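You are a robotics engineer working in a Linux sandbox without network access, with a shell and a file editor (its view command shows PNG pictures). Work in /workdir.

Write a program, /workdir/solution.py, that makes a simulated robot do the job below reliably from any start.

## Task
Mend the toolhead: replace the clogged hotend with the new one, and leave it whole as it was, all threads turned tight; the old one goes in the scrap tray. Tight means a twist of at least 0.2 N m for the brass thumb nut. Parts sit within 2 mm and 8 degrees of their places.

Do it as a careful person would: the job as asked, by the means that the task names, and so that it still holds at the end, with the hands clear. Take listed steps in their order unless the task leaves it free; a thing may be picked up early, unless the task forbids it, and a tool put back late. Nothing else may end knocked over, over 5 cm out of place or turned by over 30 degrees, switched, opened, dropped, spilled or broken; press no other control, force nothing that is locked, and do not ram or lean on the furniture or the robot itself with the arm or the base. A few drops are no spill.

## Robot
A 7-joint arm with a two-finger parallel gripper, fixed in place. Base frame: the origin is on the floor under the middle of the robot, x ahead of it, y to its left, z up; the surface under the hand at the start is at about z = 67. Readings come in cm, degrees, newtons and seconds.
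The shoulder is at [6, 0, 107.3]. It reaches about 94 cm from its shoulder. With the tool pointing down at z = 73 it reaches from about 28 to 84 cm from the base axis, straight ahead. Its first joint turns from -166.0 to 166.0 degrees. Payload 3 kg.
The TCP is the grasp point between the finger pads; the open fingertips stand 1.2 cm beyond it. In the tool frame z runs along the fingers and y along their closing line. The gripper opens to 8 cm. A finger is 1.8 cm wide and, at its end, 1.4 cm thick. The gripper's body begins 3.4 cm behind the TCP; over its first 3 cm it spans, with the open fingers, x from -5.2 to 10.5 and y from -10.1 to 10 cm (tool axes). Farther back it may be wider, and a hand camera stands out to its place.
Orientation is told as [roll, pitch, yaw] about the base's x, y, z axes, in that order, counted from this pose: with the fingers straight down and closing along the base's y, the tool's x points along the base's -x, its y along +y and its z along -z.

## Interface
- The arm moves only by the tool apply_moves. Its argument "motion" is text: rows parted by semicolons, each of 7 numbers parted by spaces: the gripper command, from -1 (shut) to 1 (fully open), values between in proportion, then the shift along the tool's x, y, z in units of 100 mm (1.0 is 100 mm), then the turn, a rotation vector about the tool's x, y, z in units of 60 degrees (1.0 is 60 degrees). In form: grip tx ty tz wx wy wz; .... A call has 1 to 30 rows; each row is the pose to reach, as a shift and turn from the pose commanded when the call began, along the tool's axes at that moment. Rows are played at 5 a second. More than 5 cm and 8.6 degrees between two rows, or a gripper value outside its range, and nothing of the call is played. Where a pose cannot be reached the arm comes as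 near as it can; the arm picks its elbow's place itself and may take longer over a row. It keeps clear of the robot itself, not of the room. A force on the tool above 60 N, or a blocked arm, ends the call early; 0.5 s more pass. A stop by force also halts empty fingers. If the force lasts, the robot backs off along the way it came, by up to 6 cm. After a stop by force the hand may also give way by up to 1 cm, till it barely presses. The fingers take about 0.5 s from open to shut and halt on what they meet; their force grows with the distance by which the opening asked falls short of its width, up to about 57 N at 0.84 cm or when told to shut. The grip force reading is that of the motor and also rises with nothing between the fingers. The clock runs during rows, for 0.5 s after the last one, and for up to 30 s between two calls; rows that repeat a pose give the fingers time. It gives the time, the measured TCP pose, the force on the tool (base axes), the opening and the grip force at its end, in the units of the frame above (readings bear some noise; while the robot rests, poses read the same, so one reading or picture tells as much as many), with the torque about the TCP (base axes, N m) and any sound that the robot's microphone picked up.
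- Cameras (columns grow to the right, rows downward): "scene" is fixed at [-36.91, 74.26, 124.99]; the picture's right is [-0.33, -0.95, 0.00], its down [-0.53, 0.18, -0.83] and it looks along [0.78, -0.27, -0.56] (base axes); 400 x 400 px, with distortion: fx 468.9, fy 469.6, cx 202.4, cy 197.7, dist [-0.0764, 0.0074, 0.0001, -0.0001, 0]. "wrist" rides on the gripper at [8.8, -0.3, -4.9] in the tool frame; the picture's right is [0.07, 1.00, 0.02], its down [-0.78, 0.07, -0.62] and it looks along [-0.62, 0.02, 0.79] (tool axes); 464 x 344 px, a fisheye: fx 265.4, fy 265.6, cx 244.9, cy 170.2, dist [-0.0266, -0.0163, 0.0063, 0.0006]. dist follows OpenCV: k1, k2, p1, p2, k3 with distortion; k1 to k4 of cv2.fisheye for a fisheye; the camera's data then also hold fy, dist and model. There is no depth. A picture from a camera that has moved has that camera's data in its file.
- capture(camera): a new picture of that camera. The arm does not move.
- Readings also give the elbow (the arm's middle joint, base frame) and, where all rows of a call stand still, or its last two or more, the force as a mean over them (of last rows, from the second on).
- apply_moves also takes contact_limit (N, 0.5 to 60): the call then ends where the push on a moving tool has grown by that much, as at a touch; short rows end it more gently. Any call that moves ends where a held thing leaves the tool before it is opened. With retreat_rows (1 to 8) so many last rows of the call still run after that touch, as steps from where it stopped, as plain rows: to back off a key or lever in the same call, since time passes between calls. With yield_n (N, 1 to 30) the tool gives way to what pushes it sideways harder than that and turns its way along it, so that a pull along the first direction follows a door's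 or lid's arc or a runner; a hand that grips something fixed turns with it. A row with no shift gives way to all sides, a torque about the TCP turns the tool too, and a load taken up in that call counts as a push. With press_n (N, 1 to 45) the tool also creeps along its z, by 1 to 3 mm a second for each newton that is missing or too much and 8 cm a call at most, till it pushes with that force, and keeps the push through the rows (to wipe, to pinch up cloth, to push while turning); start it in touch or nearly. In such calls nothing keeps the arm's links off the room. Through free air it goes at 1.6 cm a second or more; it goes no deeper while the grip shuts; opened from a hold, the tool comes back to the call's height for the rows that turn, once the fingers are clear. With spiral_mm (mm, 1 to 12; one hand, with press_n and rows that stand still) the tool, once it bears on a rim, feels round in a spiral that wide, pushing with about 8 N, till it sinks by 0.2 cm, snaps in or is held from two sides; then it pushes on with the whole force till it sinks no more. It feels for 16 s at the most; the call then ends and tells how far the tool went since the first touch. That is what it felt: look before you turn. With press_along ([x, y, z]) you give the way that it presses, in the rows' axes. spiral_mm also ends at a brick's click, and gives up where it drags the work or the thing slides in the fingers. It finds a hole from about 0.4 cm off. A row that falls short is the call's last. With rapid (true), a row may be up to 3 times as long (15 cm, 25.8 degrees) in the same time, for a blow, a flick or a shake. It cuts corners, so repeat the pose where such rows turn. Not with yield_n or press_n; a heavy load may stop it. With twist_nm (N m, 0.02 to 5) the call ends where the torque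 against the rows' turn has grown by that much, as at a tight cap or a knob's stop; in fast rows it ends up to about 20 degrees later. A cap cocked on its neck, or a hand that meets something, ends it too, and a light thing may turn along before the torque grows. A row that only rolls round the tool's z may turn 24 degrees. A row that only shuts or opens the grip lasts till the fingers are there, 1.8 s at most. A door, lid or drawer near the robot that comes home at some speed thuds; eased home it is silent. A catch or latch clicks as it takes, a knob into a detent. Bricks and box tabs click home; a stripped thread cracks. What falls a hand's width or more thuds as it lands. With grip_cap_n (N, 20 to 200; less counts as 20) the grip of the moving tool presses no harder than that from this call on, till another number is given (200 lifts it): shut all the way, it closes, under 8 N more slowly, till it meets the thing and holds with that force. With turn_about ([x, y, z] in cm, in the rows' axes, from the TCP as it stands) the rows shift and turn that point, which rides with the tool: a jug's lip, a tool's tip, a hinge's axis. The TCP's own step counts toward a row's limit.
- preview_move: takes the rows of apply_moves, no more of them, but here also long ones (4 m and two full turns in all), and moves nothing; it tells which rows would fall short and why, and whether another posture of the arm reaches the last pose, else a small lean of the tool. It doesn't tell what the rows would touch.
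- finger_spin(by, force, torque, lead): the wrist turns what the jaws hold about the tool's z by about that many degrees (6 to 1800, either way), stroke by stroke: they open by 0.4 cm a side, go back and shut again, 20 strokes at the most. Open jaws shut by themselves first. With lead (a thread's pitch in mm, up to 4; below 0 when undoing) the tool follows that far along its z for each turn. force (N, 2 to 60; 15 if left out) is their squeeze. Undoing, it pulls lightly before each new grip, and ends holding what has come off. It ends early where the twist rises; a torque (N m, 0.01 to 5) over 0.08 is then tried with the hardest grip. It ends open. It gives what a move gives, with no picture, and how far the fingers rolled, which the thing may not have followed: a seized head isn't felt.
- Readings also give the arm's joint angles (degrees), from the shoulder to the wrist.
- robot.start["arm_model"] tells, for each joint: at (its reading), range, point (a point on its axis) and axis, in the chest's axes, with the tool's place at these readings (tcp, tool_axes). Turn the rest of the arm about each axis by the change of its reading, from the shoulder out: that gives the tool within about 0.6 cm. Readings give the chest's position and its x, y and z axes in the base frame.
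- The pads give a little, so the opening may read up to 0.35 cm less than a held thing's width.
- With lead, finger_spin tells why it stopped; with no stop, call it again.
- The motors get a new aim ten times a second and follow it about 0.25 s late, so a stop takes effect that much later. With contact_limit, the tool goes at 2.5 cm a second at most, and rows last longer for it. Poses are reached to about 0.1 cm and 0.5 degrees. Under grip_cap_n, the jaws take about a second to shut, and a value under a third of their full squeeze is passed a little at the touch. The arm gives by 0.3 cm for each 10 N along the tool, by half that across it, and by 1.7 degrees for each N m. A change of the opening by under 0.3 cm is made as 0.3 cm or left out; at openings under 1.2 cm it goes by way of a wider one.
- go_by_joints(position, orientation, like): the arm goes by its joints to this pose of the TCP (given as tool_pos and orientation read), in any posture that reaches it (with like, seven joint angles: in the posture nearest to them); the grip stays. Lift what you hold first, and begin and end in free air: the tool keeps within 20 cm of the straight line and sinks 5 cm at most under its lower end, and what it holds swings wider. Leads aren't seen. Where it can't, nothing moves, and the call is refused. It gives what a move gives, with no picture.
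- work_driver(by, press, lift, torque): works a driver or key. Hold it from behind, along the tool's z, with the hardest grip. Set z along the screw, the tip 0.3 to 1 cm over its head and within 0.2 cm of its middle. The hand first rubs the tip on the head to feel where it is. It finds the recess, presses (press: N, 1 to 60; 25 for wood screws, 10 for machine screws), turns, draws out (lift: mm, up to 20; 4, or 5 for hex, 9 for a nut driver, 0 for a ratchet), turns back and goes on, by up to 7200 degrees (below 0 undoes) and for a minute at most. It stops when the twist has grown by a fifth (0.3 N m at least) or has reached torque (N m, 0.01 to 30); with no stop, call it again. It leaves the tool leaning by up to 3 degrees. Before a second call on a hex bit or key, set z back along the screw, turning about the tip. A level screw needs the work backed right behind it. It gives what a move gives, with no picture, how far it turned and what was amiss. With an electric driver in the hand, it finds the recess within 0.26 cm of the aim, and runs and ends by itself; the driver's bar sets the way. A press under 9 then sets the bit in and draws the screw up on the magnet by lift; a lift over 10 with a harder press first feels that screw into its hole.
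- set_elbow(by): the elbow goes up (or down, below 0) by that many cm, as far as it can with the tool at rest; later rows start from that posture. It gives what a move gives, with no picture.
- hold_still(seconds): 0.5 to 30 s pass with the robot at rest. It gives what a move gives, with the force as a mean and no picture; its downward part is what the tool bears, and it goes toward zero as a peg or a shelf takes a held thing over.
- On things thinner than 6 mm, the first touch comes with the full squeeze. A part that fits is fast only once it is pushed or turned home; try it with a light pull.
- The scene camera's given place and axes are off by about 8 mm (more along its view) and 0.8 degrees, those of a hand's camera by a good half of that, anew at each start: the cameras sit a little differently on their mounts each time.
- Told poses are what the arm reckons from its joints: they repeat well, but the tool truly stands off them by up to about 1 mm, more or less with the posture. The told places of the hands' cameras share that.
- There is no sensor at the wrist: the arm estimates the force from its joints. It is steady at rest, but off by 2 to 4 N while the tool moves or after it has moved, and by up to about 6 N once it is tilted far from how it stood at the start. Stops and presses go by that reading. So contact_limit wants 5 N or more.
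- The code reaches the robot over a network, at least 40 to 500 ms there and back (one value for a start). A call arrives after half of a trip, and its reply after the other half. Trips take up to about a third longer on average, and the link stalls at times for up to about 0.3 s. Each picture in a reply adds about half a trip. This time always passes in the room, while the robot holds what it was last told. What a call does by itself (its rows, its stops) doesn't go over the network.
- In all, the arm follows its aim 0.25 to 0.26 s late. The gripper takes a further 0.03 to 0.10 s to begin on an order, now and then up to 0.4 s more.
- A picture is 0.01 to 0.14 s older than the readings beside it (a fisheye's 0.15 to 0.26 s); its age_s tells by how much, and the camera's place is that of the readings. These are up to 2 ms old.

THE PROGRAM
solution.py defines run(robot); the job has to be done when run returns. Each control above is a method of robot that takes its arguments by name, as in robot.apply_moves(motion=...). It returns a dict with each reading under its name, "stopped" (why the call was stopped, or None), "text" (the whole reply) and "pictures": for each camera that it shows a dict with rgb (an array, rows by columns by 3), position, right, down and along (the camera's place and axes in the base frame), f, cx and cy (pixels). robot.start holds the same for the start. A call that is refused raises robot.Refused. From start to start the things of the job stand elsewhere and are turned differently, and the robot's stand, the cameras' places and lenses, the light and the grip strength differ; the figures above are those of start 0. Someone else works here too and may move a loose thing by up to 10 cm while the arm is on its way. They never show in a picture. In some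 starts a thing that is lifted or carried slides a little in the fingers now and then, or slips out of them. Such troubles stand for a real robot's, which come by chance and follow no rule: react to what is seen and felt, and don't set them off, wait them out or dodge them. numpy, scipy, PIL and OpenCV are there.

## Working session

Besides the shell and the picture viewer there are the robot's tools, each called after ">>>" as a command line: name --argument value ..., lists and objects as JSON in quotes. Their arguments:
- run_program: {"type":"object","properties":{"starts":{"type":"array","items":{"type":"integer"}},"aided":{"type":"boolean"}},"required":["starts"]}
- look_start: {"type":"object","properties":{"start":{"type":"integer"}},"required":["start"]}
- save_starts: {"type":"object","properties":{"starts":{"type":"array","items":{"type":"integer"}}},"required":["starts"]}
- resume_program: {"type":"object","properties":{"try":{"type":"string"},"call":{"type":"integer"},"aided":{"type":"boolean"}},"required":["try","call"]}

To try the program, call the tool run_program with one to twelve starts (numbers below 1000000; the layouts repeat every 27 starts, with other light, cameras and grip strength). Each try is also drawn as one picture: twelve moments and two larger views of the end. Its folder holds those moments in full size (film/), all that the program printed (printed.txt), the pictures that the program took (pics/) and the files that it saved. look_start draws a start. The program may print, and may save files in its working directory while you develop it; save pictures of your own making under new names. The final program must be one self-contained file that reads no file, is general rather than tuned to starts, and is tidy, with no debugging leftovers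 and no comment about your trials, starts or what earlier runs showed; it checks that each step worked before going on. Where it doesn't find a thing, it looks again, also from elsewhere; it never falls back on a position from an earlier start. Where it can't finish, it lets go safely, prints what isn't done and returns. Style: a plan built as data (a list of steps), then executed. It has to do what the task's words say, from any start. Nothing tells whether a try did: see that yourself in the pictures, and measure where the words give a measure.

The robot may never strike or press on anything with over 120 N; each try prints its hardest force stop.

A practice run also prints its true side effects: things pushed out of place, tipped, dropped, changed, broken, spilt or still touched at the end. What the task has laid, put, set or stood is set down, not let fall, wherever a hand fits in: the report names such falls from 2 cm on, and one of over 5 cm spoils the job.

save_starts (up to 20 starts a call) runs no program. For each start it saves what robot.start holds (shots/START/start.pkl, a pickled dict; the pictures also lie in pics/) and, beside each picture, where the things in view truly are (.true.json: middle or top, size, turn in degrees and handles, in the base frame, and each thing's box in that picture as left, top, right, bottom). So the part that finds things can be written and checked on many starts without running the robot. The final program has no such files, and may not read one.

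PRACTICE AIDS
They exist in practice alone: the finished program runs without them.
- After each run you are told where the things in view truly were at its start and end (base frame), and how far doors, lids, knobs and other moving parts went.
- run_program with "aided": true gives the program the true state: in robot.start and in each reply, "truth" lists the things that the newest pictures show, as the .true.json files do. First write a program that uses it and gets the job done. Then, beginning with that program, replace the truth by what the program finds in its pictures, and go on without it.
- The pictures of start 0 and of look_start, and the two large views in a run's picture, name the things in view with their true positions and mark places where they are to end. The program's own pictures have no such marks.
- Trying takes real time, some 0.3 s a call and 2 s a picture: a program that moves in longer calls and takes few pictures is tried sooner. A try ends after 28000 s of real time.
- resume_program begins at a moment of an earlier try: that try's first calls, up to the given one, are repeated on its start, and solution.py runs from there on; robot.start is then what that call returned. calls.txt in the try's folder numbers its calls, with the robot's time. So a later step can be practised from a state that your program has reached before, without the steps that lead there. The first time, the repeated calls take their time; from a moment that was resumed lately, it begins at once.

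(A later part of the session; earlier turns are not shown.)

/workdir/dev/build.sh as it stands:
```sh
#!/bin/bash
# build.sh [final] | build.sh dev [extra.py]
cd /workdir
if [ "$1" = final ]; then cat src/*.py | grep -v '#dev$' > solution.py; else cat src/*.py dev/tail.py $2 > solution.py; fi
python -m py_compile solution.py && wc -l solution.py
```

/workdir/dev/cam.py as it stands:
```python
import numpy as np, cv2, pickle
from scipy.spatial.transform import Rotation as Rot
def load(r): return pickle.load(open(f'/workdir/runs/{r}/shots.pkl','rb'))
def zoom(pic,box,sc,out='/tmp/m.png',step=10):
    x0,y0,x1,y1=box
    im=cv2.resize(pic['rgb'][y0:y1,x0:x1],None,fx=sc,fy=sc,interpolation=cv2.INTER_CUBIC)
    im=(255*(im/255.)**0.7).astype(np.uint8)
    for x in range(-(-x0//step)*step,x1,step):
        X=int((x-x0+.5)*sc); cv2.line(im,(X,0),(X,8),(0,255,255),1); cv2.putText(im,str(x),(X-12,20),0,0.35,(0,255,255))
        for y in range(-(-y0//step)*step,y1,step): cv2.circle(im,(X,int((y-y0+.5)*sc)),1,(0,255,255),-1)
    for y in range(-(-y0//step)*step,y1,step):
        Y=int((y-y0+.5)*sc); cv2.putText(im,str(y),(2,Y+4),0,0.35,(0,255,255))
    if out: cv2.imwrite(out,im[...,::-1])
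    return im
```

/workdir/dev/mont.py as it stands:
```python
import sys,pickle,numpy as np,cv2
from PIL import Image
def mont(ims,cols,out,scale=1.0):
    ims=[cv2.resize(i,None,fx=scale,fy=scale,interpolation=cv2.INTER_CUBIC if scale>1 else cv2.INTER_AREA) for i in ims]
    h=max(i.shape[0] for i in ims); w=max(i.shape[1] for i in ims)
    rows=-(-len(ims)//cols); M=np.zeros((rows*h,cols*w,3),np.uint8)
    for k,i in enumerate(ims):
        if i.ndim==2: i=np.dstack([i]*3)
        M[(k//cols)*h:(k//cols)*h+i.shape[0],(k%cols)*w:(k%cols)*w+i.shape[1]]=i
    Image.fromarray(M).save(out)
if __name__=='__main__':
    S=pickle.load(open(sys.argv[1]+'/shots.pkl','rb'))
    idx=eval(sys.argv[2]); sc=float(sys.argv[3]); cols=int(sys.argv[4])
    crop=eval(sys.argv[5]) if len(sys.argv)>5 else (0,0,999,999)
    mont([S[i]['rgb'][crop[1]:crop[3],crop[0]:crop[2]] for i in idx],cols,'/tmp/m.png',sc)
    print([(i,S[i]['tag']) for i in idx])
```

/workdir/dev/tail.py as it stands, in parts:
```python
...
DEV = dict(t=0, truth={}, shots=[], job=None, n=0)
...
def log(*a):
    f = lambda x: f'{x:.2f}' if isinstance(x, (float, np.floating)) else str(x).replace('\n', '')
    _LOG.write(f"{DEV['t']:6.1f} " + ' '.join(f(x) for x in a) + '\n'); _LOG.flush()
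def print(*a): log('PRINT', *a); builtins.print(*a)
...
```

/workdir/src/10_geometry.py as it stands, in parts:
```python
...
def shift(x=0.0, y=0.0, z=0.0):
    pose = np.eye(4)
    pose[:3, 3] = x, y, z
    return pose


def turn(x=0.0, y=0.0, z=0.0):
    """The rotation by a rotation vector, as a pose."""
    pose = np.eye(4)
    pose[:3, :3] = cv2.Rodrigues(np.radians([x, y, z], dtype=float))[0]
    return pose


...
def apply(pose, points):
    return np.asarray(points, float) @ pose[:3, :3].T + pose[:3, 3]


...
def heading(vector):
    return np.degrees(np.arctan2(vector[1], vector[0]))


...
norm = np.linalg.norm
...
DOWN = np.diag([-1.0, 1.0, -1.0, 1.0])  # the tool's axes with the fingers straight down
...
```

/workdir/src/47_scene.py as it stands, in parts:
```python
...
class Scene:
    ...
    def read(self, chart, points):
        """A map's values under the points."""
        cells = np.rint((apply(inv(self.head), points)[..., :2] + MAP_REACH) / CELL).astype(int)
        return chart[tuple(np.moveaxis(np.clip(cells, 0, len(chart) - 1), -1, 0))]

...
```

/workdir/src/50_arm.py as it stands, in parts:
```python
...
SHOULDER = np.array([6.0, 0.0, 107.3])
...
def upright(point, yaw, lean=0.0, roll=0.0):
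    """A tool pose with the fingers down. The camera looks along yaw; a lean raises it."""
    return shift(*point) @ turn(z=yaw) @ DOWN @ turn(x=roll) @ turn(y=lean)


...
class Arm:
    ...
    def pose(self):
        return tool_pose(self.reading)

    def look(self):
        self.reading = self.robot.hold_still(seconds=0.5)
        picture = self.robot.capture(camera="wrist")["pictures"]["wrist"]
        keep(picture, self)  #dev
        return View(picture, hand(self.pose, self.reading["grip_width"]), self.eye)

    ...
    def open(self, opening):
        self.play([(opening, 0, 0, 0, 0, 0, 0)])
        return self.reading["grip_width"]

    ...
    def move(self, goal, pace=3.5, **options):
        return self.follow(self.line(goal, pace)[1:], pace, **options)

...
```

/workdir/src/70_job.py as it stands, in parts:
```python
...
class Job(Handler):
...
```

```bash
cd /workdir; cat > /tmp/x.py <<'E'
def _run(robot):
    job = Job(robot); DEV['job'] = job; arm = job.arm
    home = arm.pose[:3, 3]; az = heading(home - SHOULDER); r0 = norm((home - SHOULDER)[:2])
    def J(tag): builtins.print(tag, np.round(arm.reading['joint angles']).astype(int), arm.reading['elbow'])
    J('start')
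    def go(daz, r, dz, dyaw, lean=0, like=True):
        p = SHOULDER + apply(turn(z=az + daz), [r, 0, (home - SHOULDER)[2] + dz])
        T = upright(p, az + daz + dyaw, lean)
        e = Rotation.from_matrix((T @ DOWN)[:3, :3]).as_euler('xyz', degrees=True)
        try:
            kw = dict(like=[az + daz, 0, 0, 125, 0, 55, -dyaw]) if like else {}
            arm.reading = robot.go_by_joints(position=p.tolist(), orientation=e.tolist(), **kw); arm.aim = arm.pose
            J(f'go {daz,r,dz,dyaw}'); return True
        except robot.Refused as ex:
            builtins.print('refused', daz, r, dz, dyaw, str(ex)[:30]); return False
    def el(by):
        arm.reading = robot.set_elbow(by=by); arm.aim = arm.pose; J(f'elbow {by}')
    builtins.print(robot.preview_move(motion='1 0 0 0 0 0 -2')['text'][:300])
    steps = [lambda: el(3), lambda: el(3), lambda: (arm.move(arm.aim @ turn(z=-45)), J('yaw')), lambda: el(10), lambda: (arm.move(arm.aim @ shift(z=8)), J('down')), lambda: el(10)]
    for s in steps:
        s()
        if go(0, 48, 0, 0): break
    for daz, r, dz in [(-30, 48, 0), (-50, 48, 0), (-45, 58, -8)]:
        arm.move(upright(SHOULDER + apply(turn(z=az + daz), [r, 0, (home - SHOULDER)[2] + dz]), az + daz, 10)); J(f'move {daz,r}')
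E
dev/build.sh dev /tmp/x.py
```

```text
1456 solution.py
```

>>> run_program --starts '[17,24]' --aided true

```text
start 17: the program ran to its end; ended at 19 s after 16 calls; force stops 0; side effects: none; picture: runs/021_start17/film.png
truly, at the start (base frame, cm): new hotend middle [25.4, 66.1, 79.4], turned -47.0 degrees; fan shroud middle [17.2, 58.8, 82.8], turned -46.0 degrees; brass thumb nut middle [13.7, 62.4, 83.5], turned -46.0 degrees; brass thumb nut middle [20.8, 55.2, 83.6], turned 59.0 degrees; clogged hotend middle [17.2, 58.7, 80.8], turned -46.0 degrees; scrap tray top [2.8, 71.0, 78.6], turned -64.0 degrees
truly, at the end (base frame, cm): new hotend middle [25.4, 66.1, 79.4], turned -47.0 degrees; fan shroud middle [17.2, 58.8, 82.8], turned -46.0 degrees; brass thumb nut middle [13.7, 62.4, 83.5], turned -46.0 degrees; brass thumb nut middle [20.8, 55.2, 83.6], turned 59.0 degrees; clogged hotend middle [17.2, 58.7, 80.8], turned -46.0 degrees; scrap tray top [2.8, 71.0, 78.6], turned -64.0 degrees; scrap tray middle [2.8, 71.0, 79.7], turned -64.0 degrees; levelling wheel middle [-7.6, 80.8, 79.1], turned -92.0 degrees
start [ 55 -42  61 135  38  73  95] [-10.4, -10.71, 133.4]
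every row is in reach
elbow 3 [ 65 -33  54 136  28  67 102] [-5.6, -9.01, 136.51]
refused 0 48 0 0 it found no way there; nothing
elbow 3 [ 68 -31  52 136  26  66 104] [-4.51, -8.51, 137.09]
refused 0 48 0 0 it found no way there; nothing
yaw [ 70 -29  50 137  25  65  61] [-3.58, -8.11, 137.4]
refused 0 48 0 0 it found no way there; nothing
elbow 10 [ 70 -29  50 137  24  65  61] [-3.58, -8.11, 137.4]
refused 0 48 0 0 it found no way there; nothing
down [ 54 -34  70 142  38  58  52] [-9.29, -7.71, 135.11]
refused 0 48 0 0 it found no way there; nothing
elbow 10 [ 54 -34  70 142  38  58  52] [-9.29, -7.8, 135.09]
refused 0 48 0 0 it found no way there; nothing
move (-30, 48) [ 13 -81  68 131  67 105 -12] [-25.62, 0.41, 115.41]
move (-50, 48) [  0 -94  63 129  73 119 -25] [-25.68, 7.61, 108.79]
move (-45, 58) [ -8 -88  68 125  71 113 -30] [-24.09, 11.8, 111.6]

start 24: the program ran to its end; ended at 15 s after 16 calls; force stops 0; side effects: none; picture: runs/021_start24/film.png
truly, at the start (base frame, cm): new hotend middle [39.8, 60.0, 76.5], turned 114.0 degrees; fan shroud middle [23.1, 66.3, 80.0], turned -47.0 degrees; brass thumb nut middle [19.6, 70.0, 80.7], turned -47.0 degrees; brass thumb nut middle [26.6, 62.6, 80.7], turned -47.0 degrees; clogged hotend middle [23.0, 66.3, 78.0], turned -47.0 degrees; scrap tray top [16.1, 81.1, 75.8], turned 139.0 degrees
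truly, at the end (base frame, cm): new hotend middle [39.8, 60.0, 76.5], turned 114.0 degrees; fan shroud middle [23.1, 66.3, 80.0], turned -47.0 degrees; brass thumb nut middle [19.6, 70.0, 80.7], turned -47.0 degrees; brass thumb nut middle [26.6, 62.6, 80.7], turned -47.0 degrees; clogged hotend middle [23.0, 66.3, 78.0], turned -47.0 degrees; scrap tray top [16.1, 81.1, 75.8], turned 139.0 degrees
start [ 54 -43  52 134  33  78  90] [-9.6, -10.69, 133.9]
every row is in reach
elbow 3 [ 54 -43  52 134  33  78  90] [-9.6, -10.69, 133.9]
refused 0 48 0 0 it found no way there; nothing
elbow 3 [ 54 -43  52 134  33  78  90] [-9.6, -10.69, 133.9]
refused 0 48 0 0 it found no way there; nothing
yaw [ 56 -42  51 134  32  77  45] [-8.98, -10.71, 134.31]
refused 0 48 0 0 it found no way there; nothing
elbow 10 [ 56 -42  51 134  32  77  46] [-8.98, -10.71, 134.31]
refused 0 48 0 0 it found no way there; nothing
down [ 49 -45  62 142  42  70  40] [-12.3, -10.1, 132.43]
refused 0 48 0 0 it found no way there; nothing
elbow 10 [ 49 -45  62 142  42  70  40] [-12.3, -10.1, 132.43]
refused 0 48 0 0 it found no way there; nothing
move (-30, 48) [ 19 -79  64 135  64 102   3] [-25.11, -2.7, 116.89]
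move (-50, 48) [ 19 -79  64 135  64 102   3] [-25.11, -2.7, 116.89]
move (-45, 58) [  7 -95  60 133  72 118  -6] [-26.52, 3.38, 108.7]
```

```bash
cd /workdir; cat > /tmp/k.py <<'E'
exec(open('/workdir/dev/v.py').read())
import pickle
from scipy.optimize import least_squares
def fk(m,q):
    T=np.eye(4)
    for a,p,ax,qq in zip(m['at'],m['point'],m['axis'],q):
        T=T@shift(*p)@turn(*np.array(ax)*(qq-a))@shift(*-np.array(p))
    E=shift(*m['tcp']);E[:3,:3]=np.array(m['tool_axes']).T
    return shift(z=107.3)@T@E
for s in (17,24,26,7,9,8):
    d=pickle.load(open(f'/workdir/shots/{s}/start.pkl','rb')); m=d['arm_model']; q0=np.array(d['joint angles'])
    home=np.array(d['tool_pos']); az=heading(home-SHOULDER)
    T=upright(SHOULDER+apply(turn(z=az),[48,0,home[2]-107.3]),az)
    r=least_squares(lambda x:((fk(m,[az,x[0],0,x[1],0,x[2],0])-T)*[50,50,50,1]).ravel(),[0,125,55]).x
    q1=np.array([az,r[0],0,r[1],0,r[2],0])
    P=np.array([fk(m,q0+(q1-q0)*t)[:3,3] for t in np.linspace(0,1,11)])
    L=home+np.linspace(0,1,11)[:,None]*(T[:3,3]-home)
    print(s,q1,'dev',norm(P-L,axis=1).max(),'dz',(P[:,2]-home[2]).min(),(P[:,2]-home[2]).max(), 'cam',d['pictures']['scene']['position'])
E
python /tmp/k.py
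```

```text
17 [125.44 -11.64   0.   131.11   0.    60.52   0.  ] dev 6.538135088490003 dz 1.828076250376398e-07 6.353980928513664 cam [-49.04  73.68 157.57]
24 [117.94 -13.55   0.   126.39   0.    67.16   0.  ] dev 5.211019926529187 dz -0.019552887638724314 4.9555640064698565 cam [ 19.76 -14.88 133.65]
26 [105.51 -14.02   0.   124.54   0.    69.49   0.  ] dev 1.6766712700636004 dz 1.8384287159278756e-07 1.6430908657621757 cam [ 21.71   7.86 158.71]
7 [100.79  -8.3    0.   135.39   0.    52.9    0.  ] dev 2.228037146345291 dz -0.027025611400659955 2.1344520258505923 cam [ 39.94  -0.05 146.63]
9 [101.83  -9.2    0.   134.49   0.    54.7    0.  ] dev 1.566902473500326 dz -0.012011784044034357 1.470482775821182 cam [ 13.37  15.06 156.81]
8 [105.7   -0.74   0.   139.87   0.    40.87   0.  ] dev 1.3465407519137405 dz -0.0018117066675529259 1.158051062564141 cam [ 69.15  16.03 128.09]
```

View /workdir/runs/021_start24/film.png

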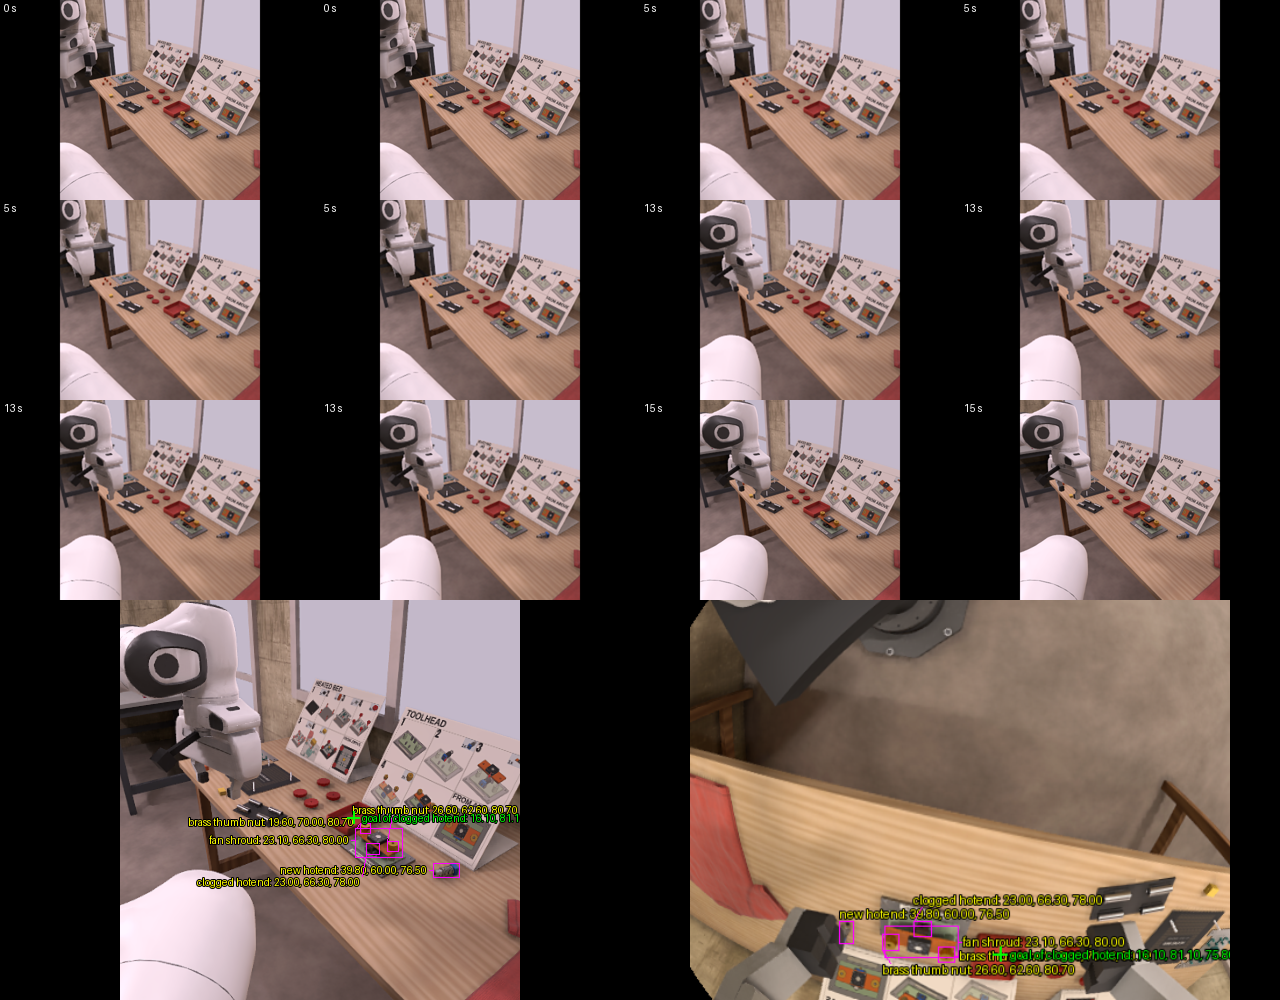

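```bash
cd /workdir; cat > /tmp/x.py <<'E'
def _run(robot):
    job = Job(robot); DEV['job'] = job; arm = job.arm
    home = arm.pose[:3, 3]; az = heading(home - SHOULDER); r0 = norm((home - SHOULDER)[:2])
    def J(tag): log('##', tag, np.round(arm.reading['joint angles']).astype(int), arm.reading['elbow'])
    J('start')
    P = lambda daz, r, dz: SHOULDER + apply(turn(z=az + daz), [r, 0, (home - SHOULDER)[2] + dz])
    def go(daz, r, dz, dyaw, lean=0, like=True):
        p = P(daz, r, dz)
        T = upright(p, az + daz + dyaw, lean)
        e = Rotation.from_matrix((T @ DOWN)[:3, :3]).as_euler('xyz', degrees=True)
        try:
            kw = dict(like=[az + daz, 0, 0, 125, 0, 55, -dyaw]) if like else {}
            arm.reading = robot.go_by_joints(position=p.tolist(), orientation=e.tolist(), **kw); arm.aim = arm.pose
            J(f'go {daz,r,dz,dyaw,like}'); return True
        except robot.Refused as ex:
            log('## refused', daz, r, dz, dyaw, like); return False
    go(0, r0 + 1, 0, -az, like=False)
    go(0, r0 + 1, 0, -az + 30, like=False)
    for k in range(1, 7):
        arm.move(upright(P(0, r0 + 3 * k, 0), 30)); J(f'out {k}')
    go(0, r0 + 18, 0, 0)
    for k in range(1, 9):
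        arm.move(upright(P(4 * k, r0 + 18 - 2 * k, 0), 30 + 8 * k)); J(f'left {k}')
    go(32, 48, 0, -60)
    go(0, 48, 0, -30)
    for k in range(1, 20):
        arm.move(upright(P(32 - 4 * k, 50, 0), 90)); J(f'right {k}')
E
dev/build.sh dev /tmp/x.py
```

```text
1459 solution.py
```

>>> run_program --starts '[17,24]' --aided true

```text
start 17: the program ran to its end; ended at 52 s after 38 calls; force stops 0; side effects: none; picture: runs/022_start17/film.png
truly, at the start (base frame, cm): new hotend middle [25.4, 66.1, 79.4], turned -47.0 degrees; fan shroud middle [17.2, 58.8, 82.8], turned -46.0 degrees; brass thumb nut middle [13.7, 62.4, 83.5], turned -46.0 degrees; brass thumb nut middle [20.8, 55.2, 83.6], turned 59.0 degrees; clogged hotend middle [17.2, 58.7, 80.8], turned -46.0 degrees; scrap tray top [2.8, 71.0, 78.6], turned -64.0 degrees
truly, at the end (base frame, cm): new hotend middle [25.4, 66.1, 79.4], turned -47.0 degrees; fan shroud middle [17.2, 58.8, 82.8], turned -46.0 degrees; brass thumb nut middle [13.7, 62.4, 83.5], turned -46.0 degrees; brass thumb nut middle [20.8, 55.2, 83.6], turned 59.0 degrees; clogged hotend middle [17.2, 58.7, 80.8], turned -46.0 degrees; scrap tray top [2.8, 71.0, 78.6], turned -64.0 degrees; scrap tray middle [2.8, 71.0, 79.7], turned -64.0 degrees; levelling wheel middle [-7.6, 80.8, 79.1], turned -92.0 degrees

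start 24: the program ran to its end; ended at 49 s after 38 calls; force stops 0; side effects: none; picture: runs/022_start24/film.png
truly, at the start (base frame, cm): new hotend middle [39.8, 60.0, 76.5], turned 114.0 degrees; fan shroud middle [23.1, 66.3, 80.0], turned -47.0 degrees; brass thumb nut middle [19.6, 70.0, 80.7], turned -47.0 degrees; brass thumb nut middle [26.6, 62.6, 80.7], turned -47.0 degrees; clogged hotend middle [23.0, 66.3, 78.0], turned -47.0 degrees; scrap tray top [16.1, 81.1, 75.8], turned 139.0 degrees
truly, at the end (base frame, cm): new hotend middle [39.8, 60.0, 76.5], turned 114.0 degrees; fan shroud middle [23.1, 66.3, 80.0], turned -47.0 degrees; brass thumb nut middle [19.6, 70.0, 80.7], turned -47.0 degrees; brass thumb nut middle [26.6, 62.6, 80.7], turned -47.0 degrees; clogged hotend middle [23.0, 66.3, 78.0], turned -47.0 degrees; scrap tray top [16.1, 81.1, 75.8], turned 139.0 degrees
```

```bash
cd /workdir; paste <(grep '##' runs/022_start17/log.txt | cut -c10-100) <(grep '##' runs/022_start24/log.txt | cut -c10-100)
```

```text
 start [ 55 -42  61 135  38  73  95] [-10.4, -10.71, 133.4]	 start [ 54 -43  52 134  33  78  90] [-9.6, -10.69, 133.9]
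 go (0, np.float64(45.23577850563952), 0, np.float64(-125.43980845062863), False) [ 44 -55 	 go (0, np.float64(42.97422185103614), 0, np.float64(-117.94481702911715), False) [ 32 -66 
 go (0, np.float64(45.23577850563952), 0, np.float64(-95.43980845062863), False) [ 60 -34  	 go (0, np.float64(42.97422185103614), 0, np.float64(-87.94481702911715), False) [ 46 -48  
 out 1 [ 50 -38  66 130  36  71  68] [-10.49, -7.78, 134.41]	 out 1 [ 38 -52  61 128  44  85  52] [-16.2, -8.29, 129.7]
 out 2 [ 39 -42  74 124  42  75  64] [-14.2, -5.99, 132.29]	 out 2 [ 28 -58  66 122  50  90  49] [-19.39, -5.19, 127.1]
 out 3 [ 30 -47  79 118  47  79  62] [-17.21, -3.99, 130.0]	 out 3 [ 22 -59  69 116  53  92  49] [-20.7, -2.41, 126.0]
 out 4 [ 23 -46  84 112  47  79  64] [-17.71, -1.3, 129.8]	 out 4 [ 16 -60  73 111  55  93  50] [-21.1, 0.3, 125.49]
 out 5 [ 17 -46  89 105  47  80  65] [-18.22, 1.3, 129.19]	 out 5 [ 11 -58  76 104  56  93  52] [-20.91, 2.9, 125.61]
 out 6 [ 10 -47  94  98  48  82  67] [-18.71, 4.19, 128.3]	 out 6 [  5 -57  80  98  56  94  54] [-20.5, 5.71, 125.5]
 refused 0 62.24 0 0 True	 refused 0 59.97 0 0 True
 left 1 [ 18 -45  92 103  46  80  62] [-18.09, 0.71, 129.3]	 left 1 [ 13 -58  78 103  56  93  48] [-21.01, 1.89, 125.59]
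 left 2 [ 27 -45  88 108  46  79  57] [-17.38, -2.7, 129.9]	 left 2 [ 21 -58  75 107  55  92  43] [-20.91, -1.81, 125.79]
 left 3 [ 36 -44  85 112  45  77  53] [-16.1, -5.83, 130.7]	 left 3 [ 28 -59  73 111  55  93  38] [-20.42, -5.29, 125.8]
 left 4 [ 44 -43  82 116  44  77  49] [-14.49, -8.72, 131.21]	 left 4 [ 36 -59  70 115  54  92  33] [-19.31, -8.81, 125.91]
 left 5 [ 53 -44  78 120  44  77  44] [-12.91, -11.59, 131.3]	 left 5 [ 43 -60  68 118  54  93  28] [-18.21, -12.11, 125.59]
 left 6 [ 62 -44  74 124  44  76  39] [-10.81, -14.22, 131.51]	 left 6 [ 50 -61  66 122  53  93  23] [-16.4, -15.2, 125.51]
 left 7 [ 70 -46  70 128  44  76  34] [-8.4, -16.6, 131.4]	 left 7 [ 57 -63  63 126  53  93  18] [-14.6, -18.2, 124.9]
 left 8 [ 77 -48  67 131  45  77  29] [-6.09, -19.1, 130.89]	 left 8 [ 64 -65  61 128  52  94  13] [-12.51, -20.92, 124.29]
 go (32, 48, 0, -60, True) [148 -12   9 131   2  61  58] [4.02, -0.31, 139.92]	 go (32, 48, 0, -60, True) [139 -14  10 127   2  67  58] [4.83, -0.9, 139.9]
 refused 0 48 0 -30 True	 refused 0 48 0 -30 True
 right 1 [144  -8   9 127   2  61  62] [2.39, 1.01, 139.71]	 right 1 [123 -11  22 123   5  68  52] [2.59, -0.3, 139.79]
 right 2 [125  -9  24 127   4  61  56] [1.79, 0.19, 139.7]	 right 2 [ 95 -14  44 122  11  68  44] [0.5, -2.39, 139.4]
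 right 3 [ 97 -12  46 127  10  62  48] [0.29, -1.71, 139.41]	 right 3 [ 76 -20  56 122  18  70  34] [-2.21, -4.39, 138.6]
 right 4 [ 80 -16  58 127  15  62  40] [-1.6, -3.21, 138.88]	 right 4 [ 61 -26  64 122  25  72  24] [-5.62, -5.81, 137.29]
 right 5 [ 66 -22  66 127  22  65  30] [-4.4, -4.89, 137.9]	 right 5 [ 51 -32  67 121  31  76  16] [-8.91, -6.29, 135.7]
 right 6 [ 56 -28  70 126  29  67  22] [-7.3, -6.0, 136.52]	 right 6 [ 41 -41  69 120  39  80   6] [-13.01, -6.32, 133.1]
 right 7 [ 47 -35  72 126  36  71  13] [-10.69, -6.49, 134.6]	 right 7 [ 32 -50  69 119  46  86  -3] [-17.1, -5.2, 129.81]
 right 8 [ 39 -43  73 124  43  76   4] [-14.4, -6.29, 132.01]	 right 8 [ 22 -61  68 118  54  94 -13] [-21.1, -2.8, 125.32]
 right 9 [ 31 -52  73 124  50  81  -5] [-18.02, -5.29, 128.8]	 right 9 [ 15 -68  66 117  59 100 -20] [-23.0, 0.1, 122.3]
 right 10 [ 24 -58  72 123  54  86 -12] [-20.63, -3.4, 126.0]	 right 10 [  8 -73  64 117  62 104 -26] [-23.88, 3.09, 120.01]
 right 11 [ 17 -68  70 122  61  94 -20] [-23.2, -0.71, 121.92]	 right 11 [  2 -78  63 116  66 108 -31] [-24.32, 6.42, 117.7]
 right 12 [ 10 -75  69 122  65  99 -26] [-24.51, 2.5, 118.6]	 right 12 [ -4 -82  61 116  68 112 -37] [-24.1, 9.58, 115.79]
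 right 13 [  4 -79  67 121  68 103 -32] [-24.81, 5.39, 116.57]	 right 13 [ -5 -81  61 116  68 111 -38] [-23.8, 10.11, 116.1]
 right 14 [ -2 -83  66 121  71 107 -37] [-24.7, 8.5, 114.6]	 right 14 [ -7 -83  61 116  69 112 -39] [-23.67, 11.0, 115.29]
 right 15 [ -6 -84  66 121  71 107 -41] [-23.99, 10.8, 114.31]	 right 15 [ -8 -83  61 116  69 112 -40] [-23.61, 11.1, 115.39]
 right 16 [ -7 -83  66 121  70 107 -43] [-23.71, 11.39, 114.71]	 right 16 [ -8 -82  61 116  69 112 -40] [-23.6, 11.2, 115.41]
 right 17 [ -7 -83  66 121  71 107 -43] [-23.69, 11.37, 114.6]	 right 17 [ -8 -82  61 116  69 112 -40] [-23.6, 11.2, 115.41]
 right 18 [ -7 -83  66 121  71 107 -43] [-23.69, 11.37, 114.6]	 right 18 [ -8 -82  61 116  69 112 -40] [-23.6, 11.2, 115.41]
 right 19 [ -7 -83  66 121  71 107 -43] [-23.69, 11.37, 114.6]	 right 19 [ -8 -82  61 116  69 112 -40] [-23.6, 11.2, 115.41]
```

```bash
cd /workdir; cat > /tmp/k2.py <<'E'
exec(open('/workdir/dev/v.py').read())
import pickle,re
from scipy.optimize import least_squares
d=pickle.load(open(f'/workdir/shots/17/start.pkl','rb')); m=d['arm_model']
def chain(m,q):
    T=shift(z=107.3); P=[]
    for a,p,ax,qq in zip(m['at'],m['point'],m['axis'],q):
        T=T@shift(*p)@turn(*np.array(ax)*(qq-a))@shift(*-np.array(p)); P.append((apply(T,p),T[:3,:3]@ax))
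    return P
S=[]
for s in (17,24):
    for l in open(f'/workdir/runs/022_start{s}/log.txt'):
        mm=re.search(r'## (right|out) (\d+) \[(.*?)\]',l)
        if mm and 2<=int(mm[2])<=16:
            q=np.array(mm[3].split(),float); P=chain(m,q); w,ax=P[4]; a=w-38.4*ax
            S.append((a,w)); print(s,mm[1],mm[2],P[3][0],a,w)
def dist(p,a,b,dim):
    a,b=a[:dim],b[:dim]; t=np.clip((p-a)@(b-a)/((b-a)@(b-a)),0,1); return norm(p-a-t*(b-a))
r=least_squares(lambda x:[dist(x[:2],a,b,2)-x[2] for a,b in S],[-5,15,8]); print(r.x,r.fun)
r=least_squares(lambda x:[dist(x[:3],a,b,3)-x[3] for a,b in S],[-5,15,130,8]); print(r.x,r.fun)
E
python /tmp/k2.py; ls runs/022_start17/film; python - <<'E'
import cv2,glob,numpy as np
f=sorted(glob.glob('/workdir/runs/022_start17/film/*'))
ims=[cv2.imread(x) for x in f]; print([i.shape for i in ims])
cv2.imwrite('/tmp/m.png',np.hstack([cv2.resize(ims[i],None,fx=1.5,fy=1.5) for i in (0,5,9)]))
E
```

```text
17 out 2 [-14.11  -6.08 132.3 ] [-19.72  -4.92 138.24] [-22.75  32.01 128.15]
17 out 3 [-17.14  -4.   130.  ] [-23.21  -3.13 135.51] [-24.61  34.49 127.95]
17 out 4 [-17.58  -1.09 129.87] [-23.63  -0.33 135.42] [-25.57  37.32 128.1 ]
17 out 5 [-18.06   1.27 129.35] [-24.13   1.64 134.92] [-27.71  39.33 128.48]
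17 out 6 [-18.58   4.02 128.42] [-24.71   4.1  133.94] [-29.23  41.82 128.36]
17 right 2 [  1.81   0.13 139.69] [ -1.81   1.8  146.91] [-29.98  20.27 128.46]
17 right 3 [  0.22  -1.68 139.4 ] [ -3.56  -0.12 146.56] [-28.58  22.64 128.38]
17 right 4 [ -1.68  -3.22 138.88] [ -5.69  -1.79 145.94] [-27.49  24.38 128.2 ]
17 right 5 [ -4.44  -4.91 137.85] [ -8.82  -3.6  144.72] [-26.19  26.26 127.96]
17 right 6 [ -7.33  -5.9  136.52] [-12.04  -4.73 143.2 ] [-25.07  28.15 128.25]
17 right 7 [-10.68  -6.38 134.64] [-15.82  -5.13 140.97] [-23.24  30.23 127.99]
17 right 8 [-14.34  -6.32 132.05] [-19.97  -5.21 137.98] [-22.46  31.95 128.62]
17 right 9 [-18.14  -5.3  128.65] [-24.31  -3.87 133.93] [-20.58  33.9  128.04]
17 right 10 [-20.44  -3.18 126.2 ] [-26.86  -1.37 131.05] [-18.3   35.97 128.41]
17 right 11 [-23.27  -0.84 121.75] [-30.14   1.35 125.76] [-17.06  37.35 128.47]
17 right 12 [-24.64   2.42 118.33] [-31.6    5.33 121.66] [-14.55  39.21 127.67]
17 right 13 [-24.86   5.46 116.49] [-31.74   8.89 119.48] [-12.04  40.64 128.33]
17 right 14 [-24.67   8.61 114.48] [-31.34  12.72 117.06] [ -9.04  42.03 127.94]
17 right 15 [-24.12  10.74 113.94] [-30.53  15.31 116.4 ] [ -6.43  43.02 127.65]
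17 right 16 [-23.8   11.25 114.48] [-30.09  15.93 117.06] [ -5.32  43.18 127.94]
24 out 2 [-19.63  -5.09 126.89] [-25.91  -3.91 132.11] [-18.44  33.75 132.56]
24 out 3 [-20.59  -2.43 126.11] [-27.12  -1.44 131.04] [-19.91  36.23 132.97]
24 out 4 [-21.32   0.38 125.19] [-28.09   1.37 129.79] [-21.05  39.05 131.98]
24 out 5 [-20.79   2.95 125.73] [-27.57   3.6  130.39] [-22.05  41.5  133.11]
24 out 6 [-20.33   5.85 125.71] [-27.14   6.39 130.33] [-22.36  44.4  132.95]
24 right 2 [  0.45  -2.38 139.39] [ -2.68  -1.28 146.95] [-27.63  24.29 132.86]
24 right 3 [ -2.21  -4.62 138.57] [ -5.74  -3.84 145.98] [-26.11  26.05 133.09]
24 right 4 [ -5.63  -5.68 137.28] [ -9.71  -4.95 144.42] [-24.77  28.26 132.38]
24 right 5 [ -8.72  -6.11 135.8 ] [-13.23  -5.47 142.68] [-23.32  30.22 132.72]
24 right 6 [-13.02  -6.32 133.08] [-18.23  -5.76 139.45] [-22.31  31.83 132.78]
24 right 7 [-17.    -5.29 129.87] [-22.88  -4.56 135.61] [-20.84  33.68 132.87]
24 right 8 [-21.1   -2.7  125.32] [-27.7   -1.5  130.13] [-19.15  35.86 132.49]
24 right 9 [-23.04   0.02 122.25] [-29.95   1.71 126.42] [-17.39  37.43 132.79]
24 right 10 [-23.91   3.29 120.  ] [-30.86   5.7  123.72] [-14.29  39.08 132.96]
24 right 11 [-24.37   6.3  117.53] [-31.39   9.27 120.69] [-12.75  40.69 132.51]
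24 right 12 [-24.15   9.34 115.66] [-31.02  12.99 118.43] [ -9.96  41.77 132.66]
24 right 13 [-23.84   9.85 116.19] [-30.58  13.61 119.09] [ -8.78  42.01 132.98]
24 right 14 [-23.76  10.93 115.12] [-30.47  14.93 117.77] [ -8.19  42.61 132.32]
24 right 15 [-23.57  11.44 115.12] [-30.21  15.56 117.77] [ -7.44  42.85 132.32]
24 right 16 [-23.43  11.42 115.66] [-30.02  15.54 118.43] [ -7.01  42.79 132.66]
[-14.96  21.51   7.75] [-0.85  1.41  2.03  3.26  4.    1.53  0.58  0.04 -0.43 -0.8  -1.44 -0.96 -0.94 -1.27 -0.37 -0.16 -0.15 -0.04 -0.08 -0.31 -1.96 -0.12  1.46  2.15  2.45 -0.62 -1.09 -1.61 -2.08 -1.56 -1.23 -0.47 -0.18 -0.54  0.13  0.17 -0.17  0.2   0.14 -0.1 ]
[ 9.46 -6.94 98.85 49.07] [-0.39  0.13  0.69  0.96  1.14 -0.08 -0.17 -0.28 -0.43 -0.4  -0.52 -0.44 -0.61 -0.46 -0.63 -0.67 -0.46 -0.38 -0.21 -0.06 -0.55 -0.03  0.29  0.7   1.01  0.5   0.26  0.15  0.14  0.   -0.09 -0.21 -0.2  -0.04  0.    0.11  0.28  0.23  0.3   0.4 ]
00_0s.png
01_6s.png
02_11s.png
03_17s.png
04_22s.png
05_28s.png
06_28s.png
07_33s.png
08_39s.png
09_45s.png
10_51s.png
11_52s.png
[(400, 640, 3), (400, 640, 3), (400, 640, 3), (400, 640, 3), (400, 640, 3), (400, 640, 3), (400, 640, 3), (400, 640, 3), (400, 640, 3), (400, 640, 3), (400, 640, 3), (400, 640, 3)]
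```

View /tmp/m.png

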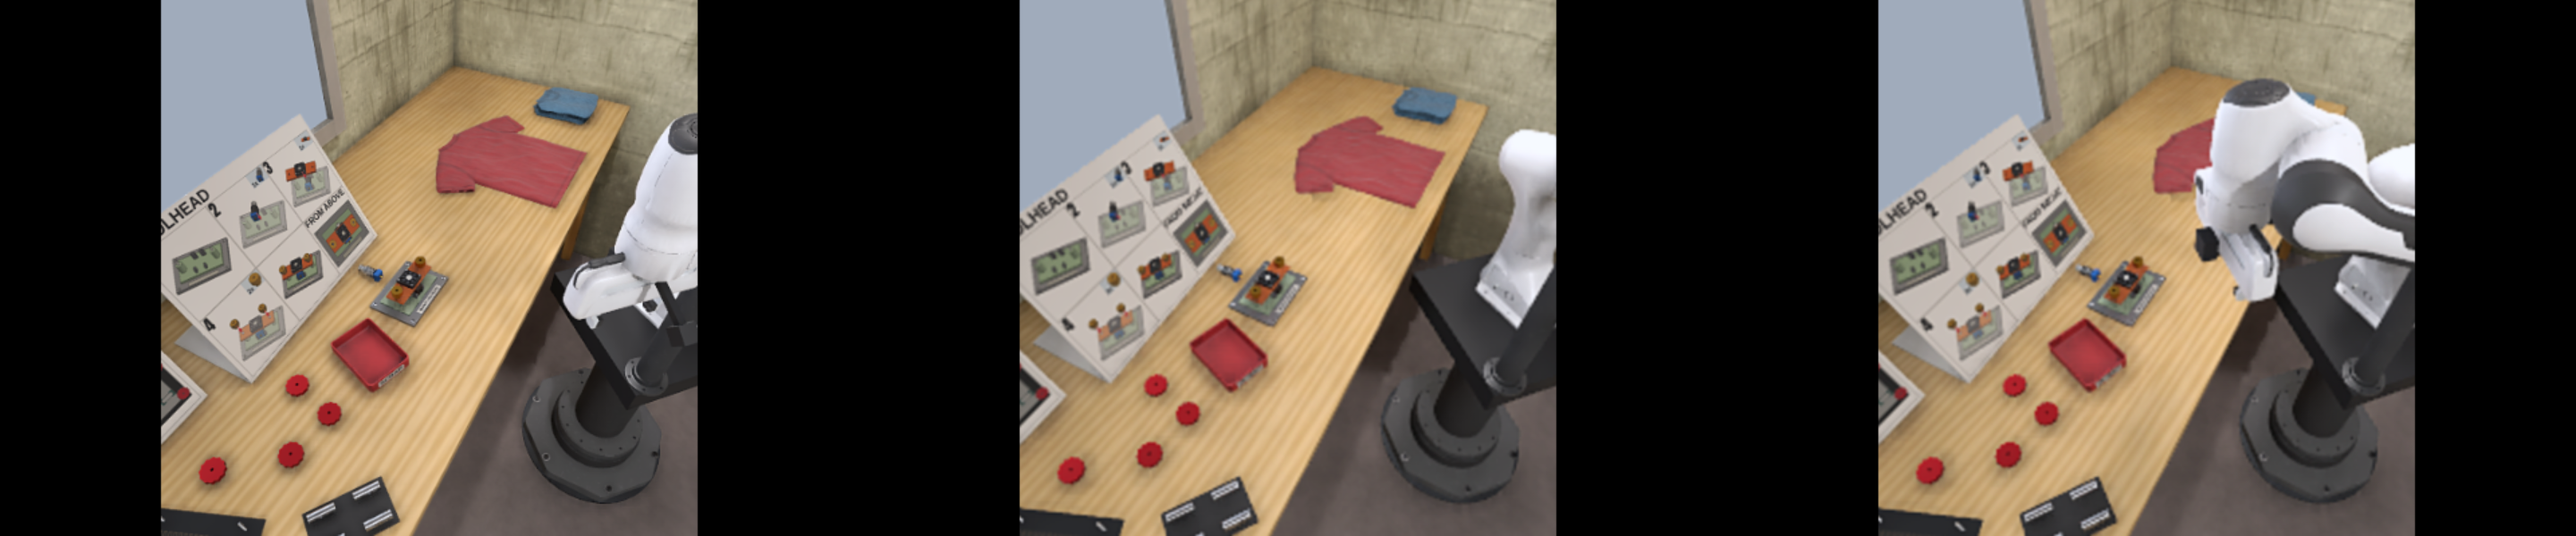

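```bash
cd /workdir; cat > /tmp/x.py <<'E'
def _run(robot):
    job = Job(robot); DEV['job'] = job; arm = job.arm
    home = arm.pose[:3, 3]; az = heading(home - SHOULDER); r0 = norm((home - SHOULDER)[:2])
    def J(tag): log('##', tag, np.round(arm.reading['joint angles']).astype(int), arm.reading['elbow'])
    J('start')
    U = lambda a, r, z, lean: upright(SHOULDER * [1, 1, 0] + apply(turn(z=a), [r, 0, z]), a, lean)
    arm.move(U(160, 48, home[2], 0)); J('left')
    arm.move(U(160, 50, 145, 45)); J('up')
    arm.move(U(160, 38, 175, 80)); J('up2')
    arm.look()
    for a in range(150, 80, -10):
        arm.move(U(a, 38, 175, 80)); J(a)
        if a in (130, 110): arm.look(); robot.capture(camera='scene')
    arm.move(U(90, 50, 145, 45)); J('down')
    arm.move(U(90, 48, home[2], 10)); J('down2')
    arm.move(U(70, 55, home[2], 10)); J('on')
E
dev/build.sh dev /tmp/x.py
```

```text
1448 solution.py
```

>>> run_program --starts '[17,24]' --aided true

```text
start 17: the program ran to its end; ended at 32 s after 21 calls; force stops 0; side effects: none; picture: runs/023_start17/film.png
truly, at the start (base frame, cm): new hotend middle [25.4, 66.1, 79.4], turned -47.0 degrees; fan shroud middle [17.2, 58.8, 82.8], turned -46.0 degrees; brass thumb nut middle [13.7, 62.4, 83.5], turned -46.0 degrees; brass thumb nut middle [20.8, 55.2, 83.6], turned 59.0 degrees; clogged hotend middle [17.2, 58.7, 80.8], turned -46.0 degrees; scrap tray top [2.8, 71.0, 78.6], turned -64.0 degrees
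truly, at the end (base frame, cm): new hotend middle [25.4, 66.1, 79.4], turned -47.0 degrees; fan shroud middle [17.2, 58.8, 82.8], turned -46.0 degrees; brass thumb nut middle [13.7, 62.4, 83.5], turned -46.0 degrees; brass thumb nut middle [20.8, 55.2, 83.6], turned 59.0 degrees; clogged hotend middle [17.2, 58.7, 80.8], turned -46.0 degrees; scrap tray top [2.8, 71.0, 78.6], turned -64.0 degrees

start 24: the program ran to its end; ended at 27 s after 21 calls; force stops 0; side effects: none; picture: runs/023_start24/film.png
truly, at the start (base frame, cm): new hotend middle [39.8, 60.0, 76.5], turned 114.0 degrees; fan shroud middle [23.1, 66.3, 80.0], turned -47.0 degrees; brass thumb nut middle [19.6, 70.0, 80.7], turned -47.0 degrees; brass thumb nut middle [26.6, 62.6, 80.7], turned -47.0 degrees; clogged hotend middle [23.0, 66.3, 78.0], turned -47.0 degrees; scrap tray top [16.1, 81.1, 75.8], turned 139.0 degrees
truly, at the end (base frame, cm): new hotend middle [39.8, 60.0, 76.5], turned 114.0 degrees; fan shroud middle [23.1, 66.3, 80.0], turned -47.0 degrees; brass thumb nut middle [19.6, 70.0, 80.7], turned -47.0 degrees; brass thumb nut middle [26.6, 62.6, 80.7], turned -47.0 degrees; clogged hotend middle [23.0, 66.3, 78.0], turned -47.0 degrees; scrap tray top [16.1, 81.1, 75.8], turned 139.0 degrees
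```

```bash
cd /workdir; cut -c1-250 runs/023_start17/log.txt; grep '##' runs/023_start24/log.txt; python dev/mont.py runs/023_start17 "0 1 2" 1.2 3
```

```text
   0.0 ## start [ 55 -42  61 135  38  73  95] [-10.4, -10.71, 133.4]
   5.5     . 1 apply [-39.11  16.39 107.5 ] 160.2 [-0.2  0.2] F [1.0, -1.2, 0.2] T 0.08 w 8.00 0.00 [ 88 -31  65 129  30  68 -23]  
   5.5 ## left [ 88 -31  65 129  30  68 -23] [-2.0, -12.81, 136.3]
   8.3     . 2 apply [-40.4   16.91 133.61] 159.8 [-0.2 31.5] F [-0.3, 1.6, -0.4] T 0.00 w 8.00 0.10 [  6 -37 116  33  29 152 -18]  out of reach, approached as far as the arm can: row 8 (row 8: the arm is stretched; short by 1.1 cm and 1.0 degrees)
   8.3 ## up [  6 -37 116  33  29 152 -18] [-16.59, 5.32, 130.19]
   9.4     . 3 apply [-40.38  16.88 133.62] 159.8 [-0.2 31.5] F [-0.6, 1.4, 0.0] T 0.02 w 8.00 0.10 [  5 -37 116  33  29 152 -18]  out of reach, approached as far as the arm can: row 1 (row 1: the arm is stretched; short by 3.3 cm and 4.0 degrees)
   9.4 ## up2 [  5 -37 116  33  29 152 -18] [-16.59, 5.42, 130.21]
  10.9     . 4 hold_ [-40.37  16.88 133.62] 159.8 [-0.2 31.5] F [-0.6, 1.4, -0.1] T 0.00 w 8.00 0.00 [  5 -37 116  33  29 152 -18]  
  10.9 shot 0
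  12.6     . 6 apply [-40.37  16.88 133.62] 159.8 [-0.2 31.5] F [-0.6, 1.4, -0.1] T 0.00 w 8.00 0.10 [  5 -37 116  33  29 152 -18]  out of reach, approached as far as the arm can: row 1 (row 1: the arm is stretched; short by 3.3 cm and 4.0 degrees)
  12.6 ## 150 [  5 -37 116  33  29 152 -18] [-16.59, 5.42, 130.21]
  13.7     . 7 apply [-40.37  16.88 133.62] 159.8 [-0.2 31.5] F [-0.6, 1.5, -0.1] T 0.01 w 8.00 0.10 [  5 -37 116  33  29 152 -18]  out of reach, approached as far as the arm can: row 1 (row 1: the arm is stretched; short by 3.5 cm and 4.0 degrees)
  13.7 ## 140 [  5 -37 116  33  29 152 -18] [-16.59, 5.42, 130.21]
  14.7     . 8 apply [-40.37  16.88 133.62] 159.8 [-0.2 31.5] F [-0.6, 1.5, 0.0] T 0.01 w 8.00 0.00 [  5 -37 116  33  29 152 -18]  out of reach, approached as far as the arm can: row 1 (row 1: the arm is stretched; short by 3.5 cm and 4.0 degrees)
  14.7 ## 130 [  5 -37 116  33  29 152 -18] [-16.59, 5.42, 130.21]
  16.1     . 9 hold_ [-40.37  16.89 133.62] 159.8 [-0.2 31.5] F [-0.6, 1.4, -0.1] T 0.00 w 8.00 0.00 [  5 -37 116  33  29 152 -18]  
  16.1 shot 1
  18.4     . 12 apply [-40.37  16.88 133.62] 159.8 [-0.2 31.5] F [-0.6, 1.3, -0.1] T 0.02 w 8.00 0.00 [  5 -37 116  33  29 152 -18]  out of reach, approached as far as the arm can: row 1 (row 1: the arm is stretched; short by 3.5 cm and 4.0 degrees)
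  18.4 ## 120 [  5 -37 116  33  29 152 -18] [-16.59, 5.42, 130.21]
  19.5     . 13 apply [-40.37  16.88 133.62] 159.8 [-0.2 31.5] F [-0.7, 1.4, -0.1] T 0.01 w 8.00 0.00 [  5 -37 116  33  29 152 -18]  out of reach, approached as far as the arm can: row 1 (row 1: the arm is stretched; short by 3.3 cm and 4.0 degrees)
  19.5 ## 110 [  5 -37 116  33  29 152 -18] [-16.59, 5.42, 130.21]
  20.8     . 14 hold_ [-40.37  16.88 133.62] 159.8 [-0.2 31.5] F [-0.6, 1.4, -0.2] T 0.01 w 8.00 0.10 [  5 -37 116  33  29 152 -18]  
  20.8 shot 2
  23.2     . 17 apply [-40.37  16.88 133.62] 159.8 [-0.2 31.5] F [-0.6, 1.4, -0.1] T 0.01 w 8.00 0.20 [  5 -37 116  33  29 152 -18]  out of reach, approached as far as the arm can: row 1 (row 1: the arm would meet the robot's body; short by 3.4 cm an
  23.2 ## 100 [  5 -37 116  33  29 152 -18] [-16.59, 5.42, 130.21]
  24.3     . 18 apply [-40.37  16.88 133.62] 159.8 [-0.2 31.5] F [-0.5, 1.4, -0.1] T 0.00 w 8.00 0.00 [  5 -37 116  33  29 152 -18]  out of reach, approached as far as the arm can: row 1 (row 1: the arm would meet the robot's body; short by 3.5 cm an
  24.3 ## 90 [  5 -37 116  33  29 152 -18] [-16.59, 5.42, 130.21]
  26.2     . 19 apply [-28.95  25.21 136.44] 142.7 [ 0.1 34.9] F [0.0, 0.2, 1.6] T -0.02 w 8.00 0.10 [ 10 -28 103  52  17 150 -22]  out of reach, approached as far as the arm can: row 5 (row 5: the arm would meet the robot's body; short by 2.7 cm and
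  26.2 ## down [ 10 -28 103  52  17 150 -22] [-11.62, 4.89, 134.31]
  30.6     . 20 apply [ -1.89  42.88 113.93] 101.9 [ 0.3 15.4] F [-0.7, -1.3, 0.4] T 0.04 w 8.00 0.00 [ -7 -80  59 113  54 124 -56]  out of reach, approached as far as the arm can: row 12 (row 12: the arm would meet the robot's body; short by 1.3 cm 
  30.6 ## down2 [ -7 -80  59 113  54 124 -56] [-23.4, 10.59, 116.69]
  31.8     . 21 apply [ -1.79  42.94 113.94] 102.0 [ 0.2 15.4] F [-1.3, -0.5, 0.8] T 0.06 w 8.00 0.10 [ -7 -80  59 113  54 124 -56]  out of reach, approached as far as the arm can: row 1 (row 1: the arm would meet the robot's body; short by 3.1 cm an
  31.8 ## on [ -7 -80  59 113  54 124 -56] [-23.42, 10.61, 116.79]
  31.8 cpu 0.09
   0.0 ## start [ 54 -43  52 134  33  78  90] [-9.6, -10.69, 133.9]
   6.1 ## left [ 63 -70  64 120  59 101 -45] [-13.51, -22.11, 121.5]
   8.6 ## up [  7 -44  93  30  45 156 -25] [-17.1, 5.59, 129.7]
   9.6 ## up2 [  7 -44  93  30  45 156 -24] [-17.1, 5.59, 129.7]
  12.4 ## 150 [  7 -44  93  30  45 156 -24] [-17.1, 5.59, 129.7]
  13.4 ## 140 [  7 -44  93  30  45 156 -24] [-17.1, 5.59, 129.7]
  14.5 ## 130 [  7 -44  93  30  45 156 -24] [-17.1, 5.59, 129.7]
  17.8 ## 120 [  7 -44  93  30  45 156 -24] [-17.1, 5.59, 129.7]
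  18.8 ## 110 [  6 -44  93  29  46 156 -24] [-17.1, 5.91, 129.72]
  22.1 ## 100 [  6 -44  93  29  46 156 -24] [-17.1, 5.91, 129.72]
  23.2 ## 90 [  6 -44  93  29  46 156 -24] [-17.1, 5.91, 129.72]
  25.0 ## down [ 10 -40  83  50  26 155 -36] [-14.5, 4.61, 132.29]
  26.0 ## down2 [ 10 -40  83  50  26 155 -36] [-14.52, 4.52, 132.3]
  27.0 ## on [ 10 -40  83  50  26 155 -36] [-14.52, 4.52, 132.3]Traceback (most recent call last):
  File "/workdir/dev/mont.py", line 13, in <module>
    idx=eval(sys.argv[2]); sc=float(sys.argv[3]); cols=int(sys.argv[4])
  File "<string>", line 1
    0 1 2
      ^
SyntaxError: invalid syntax
```

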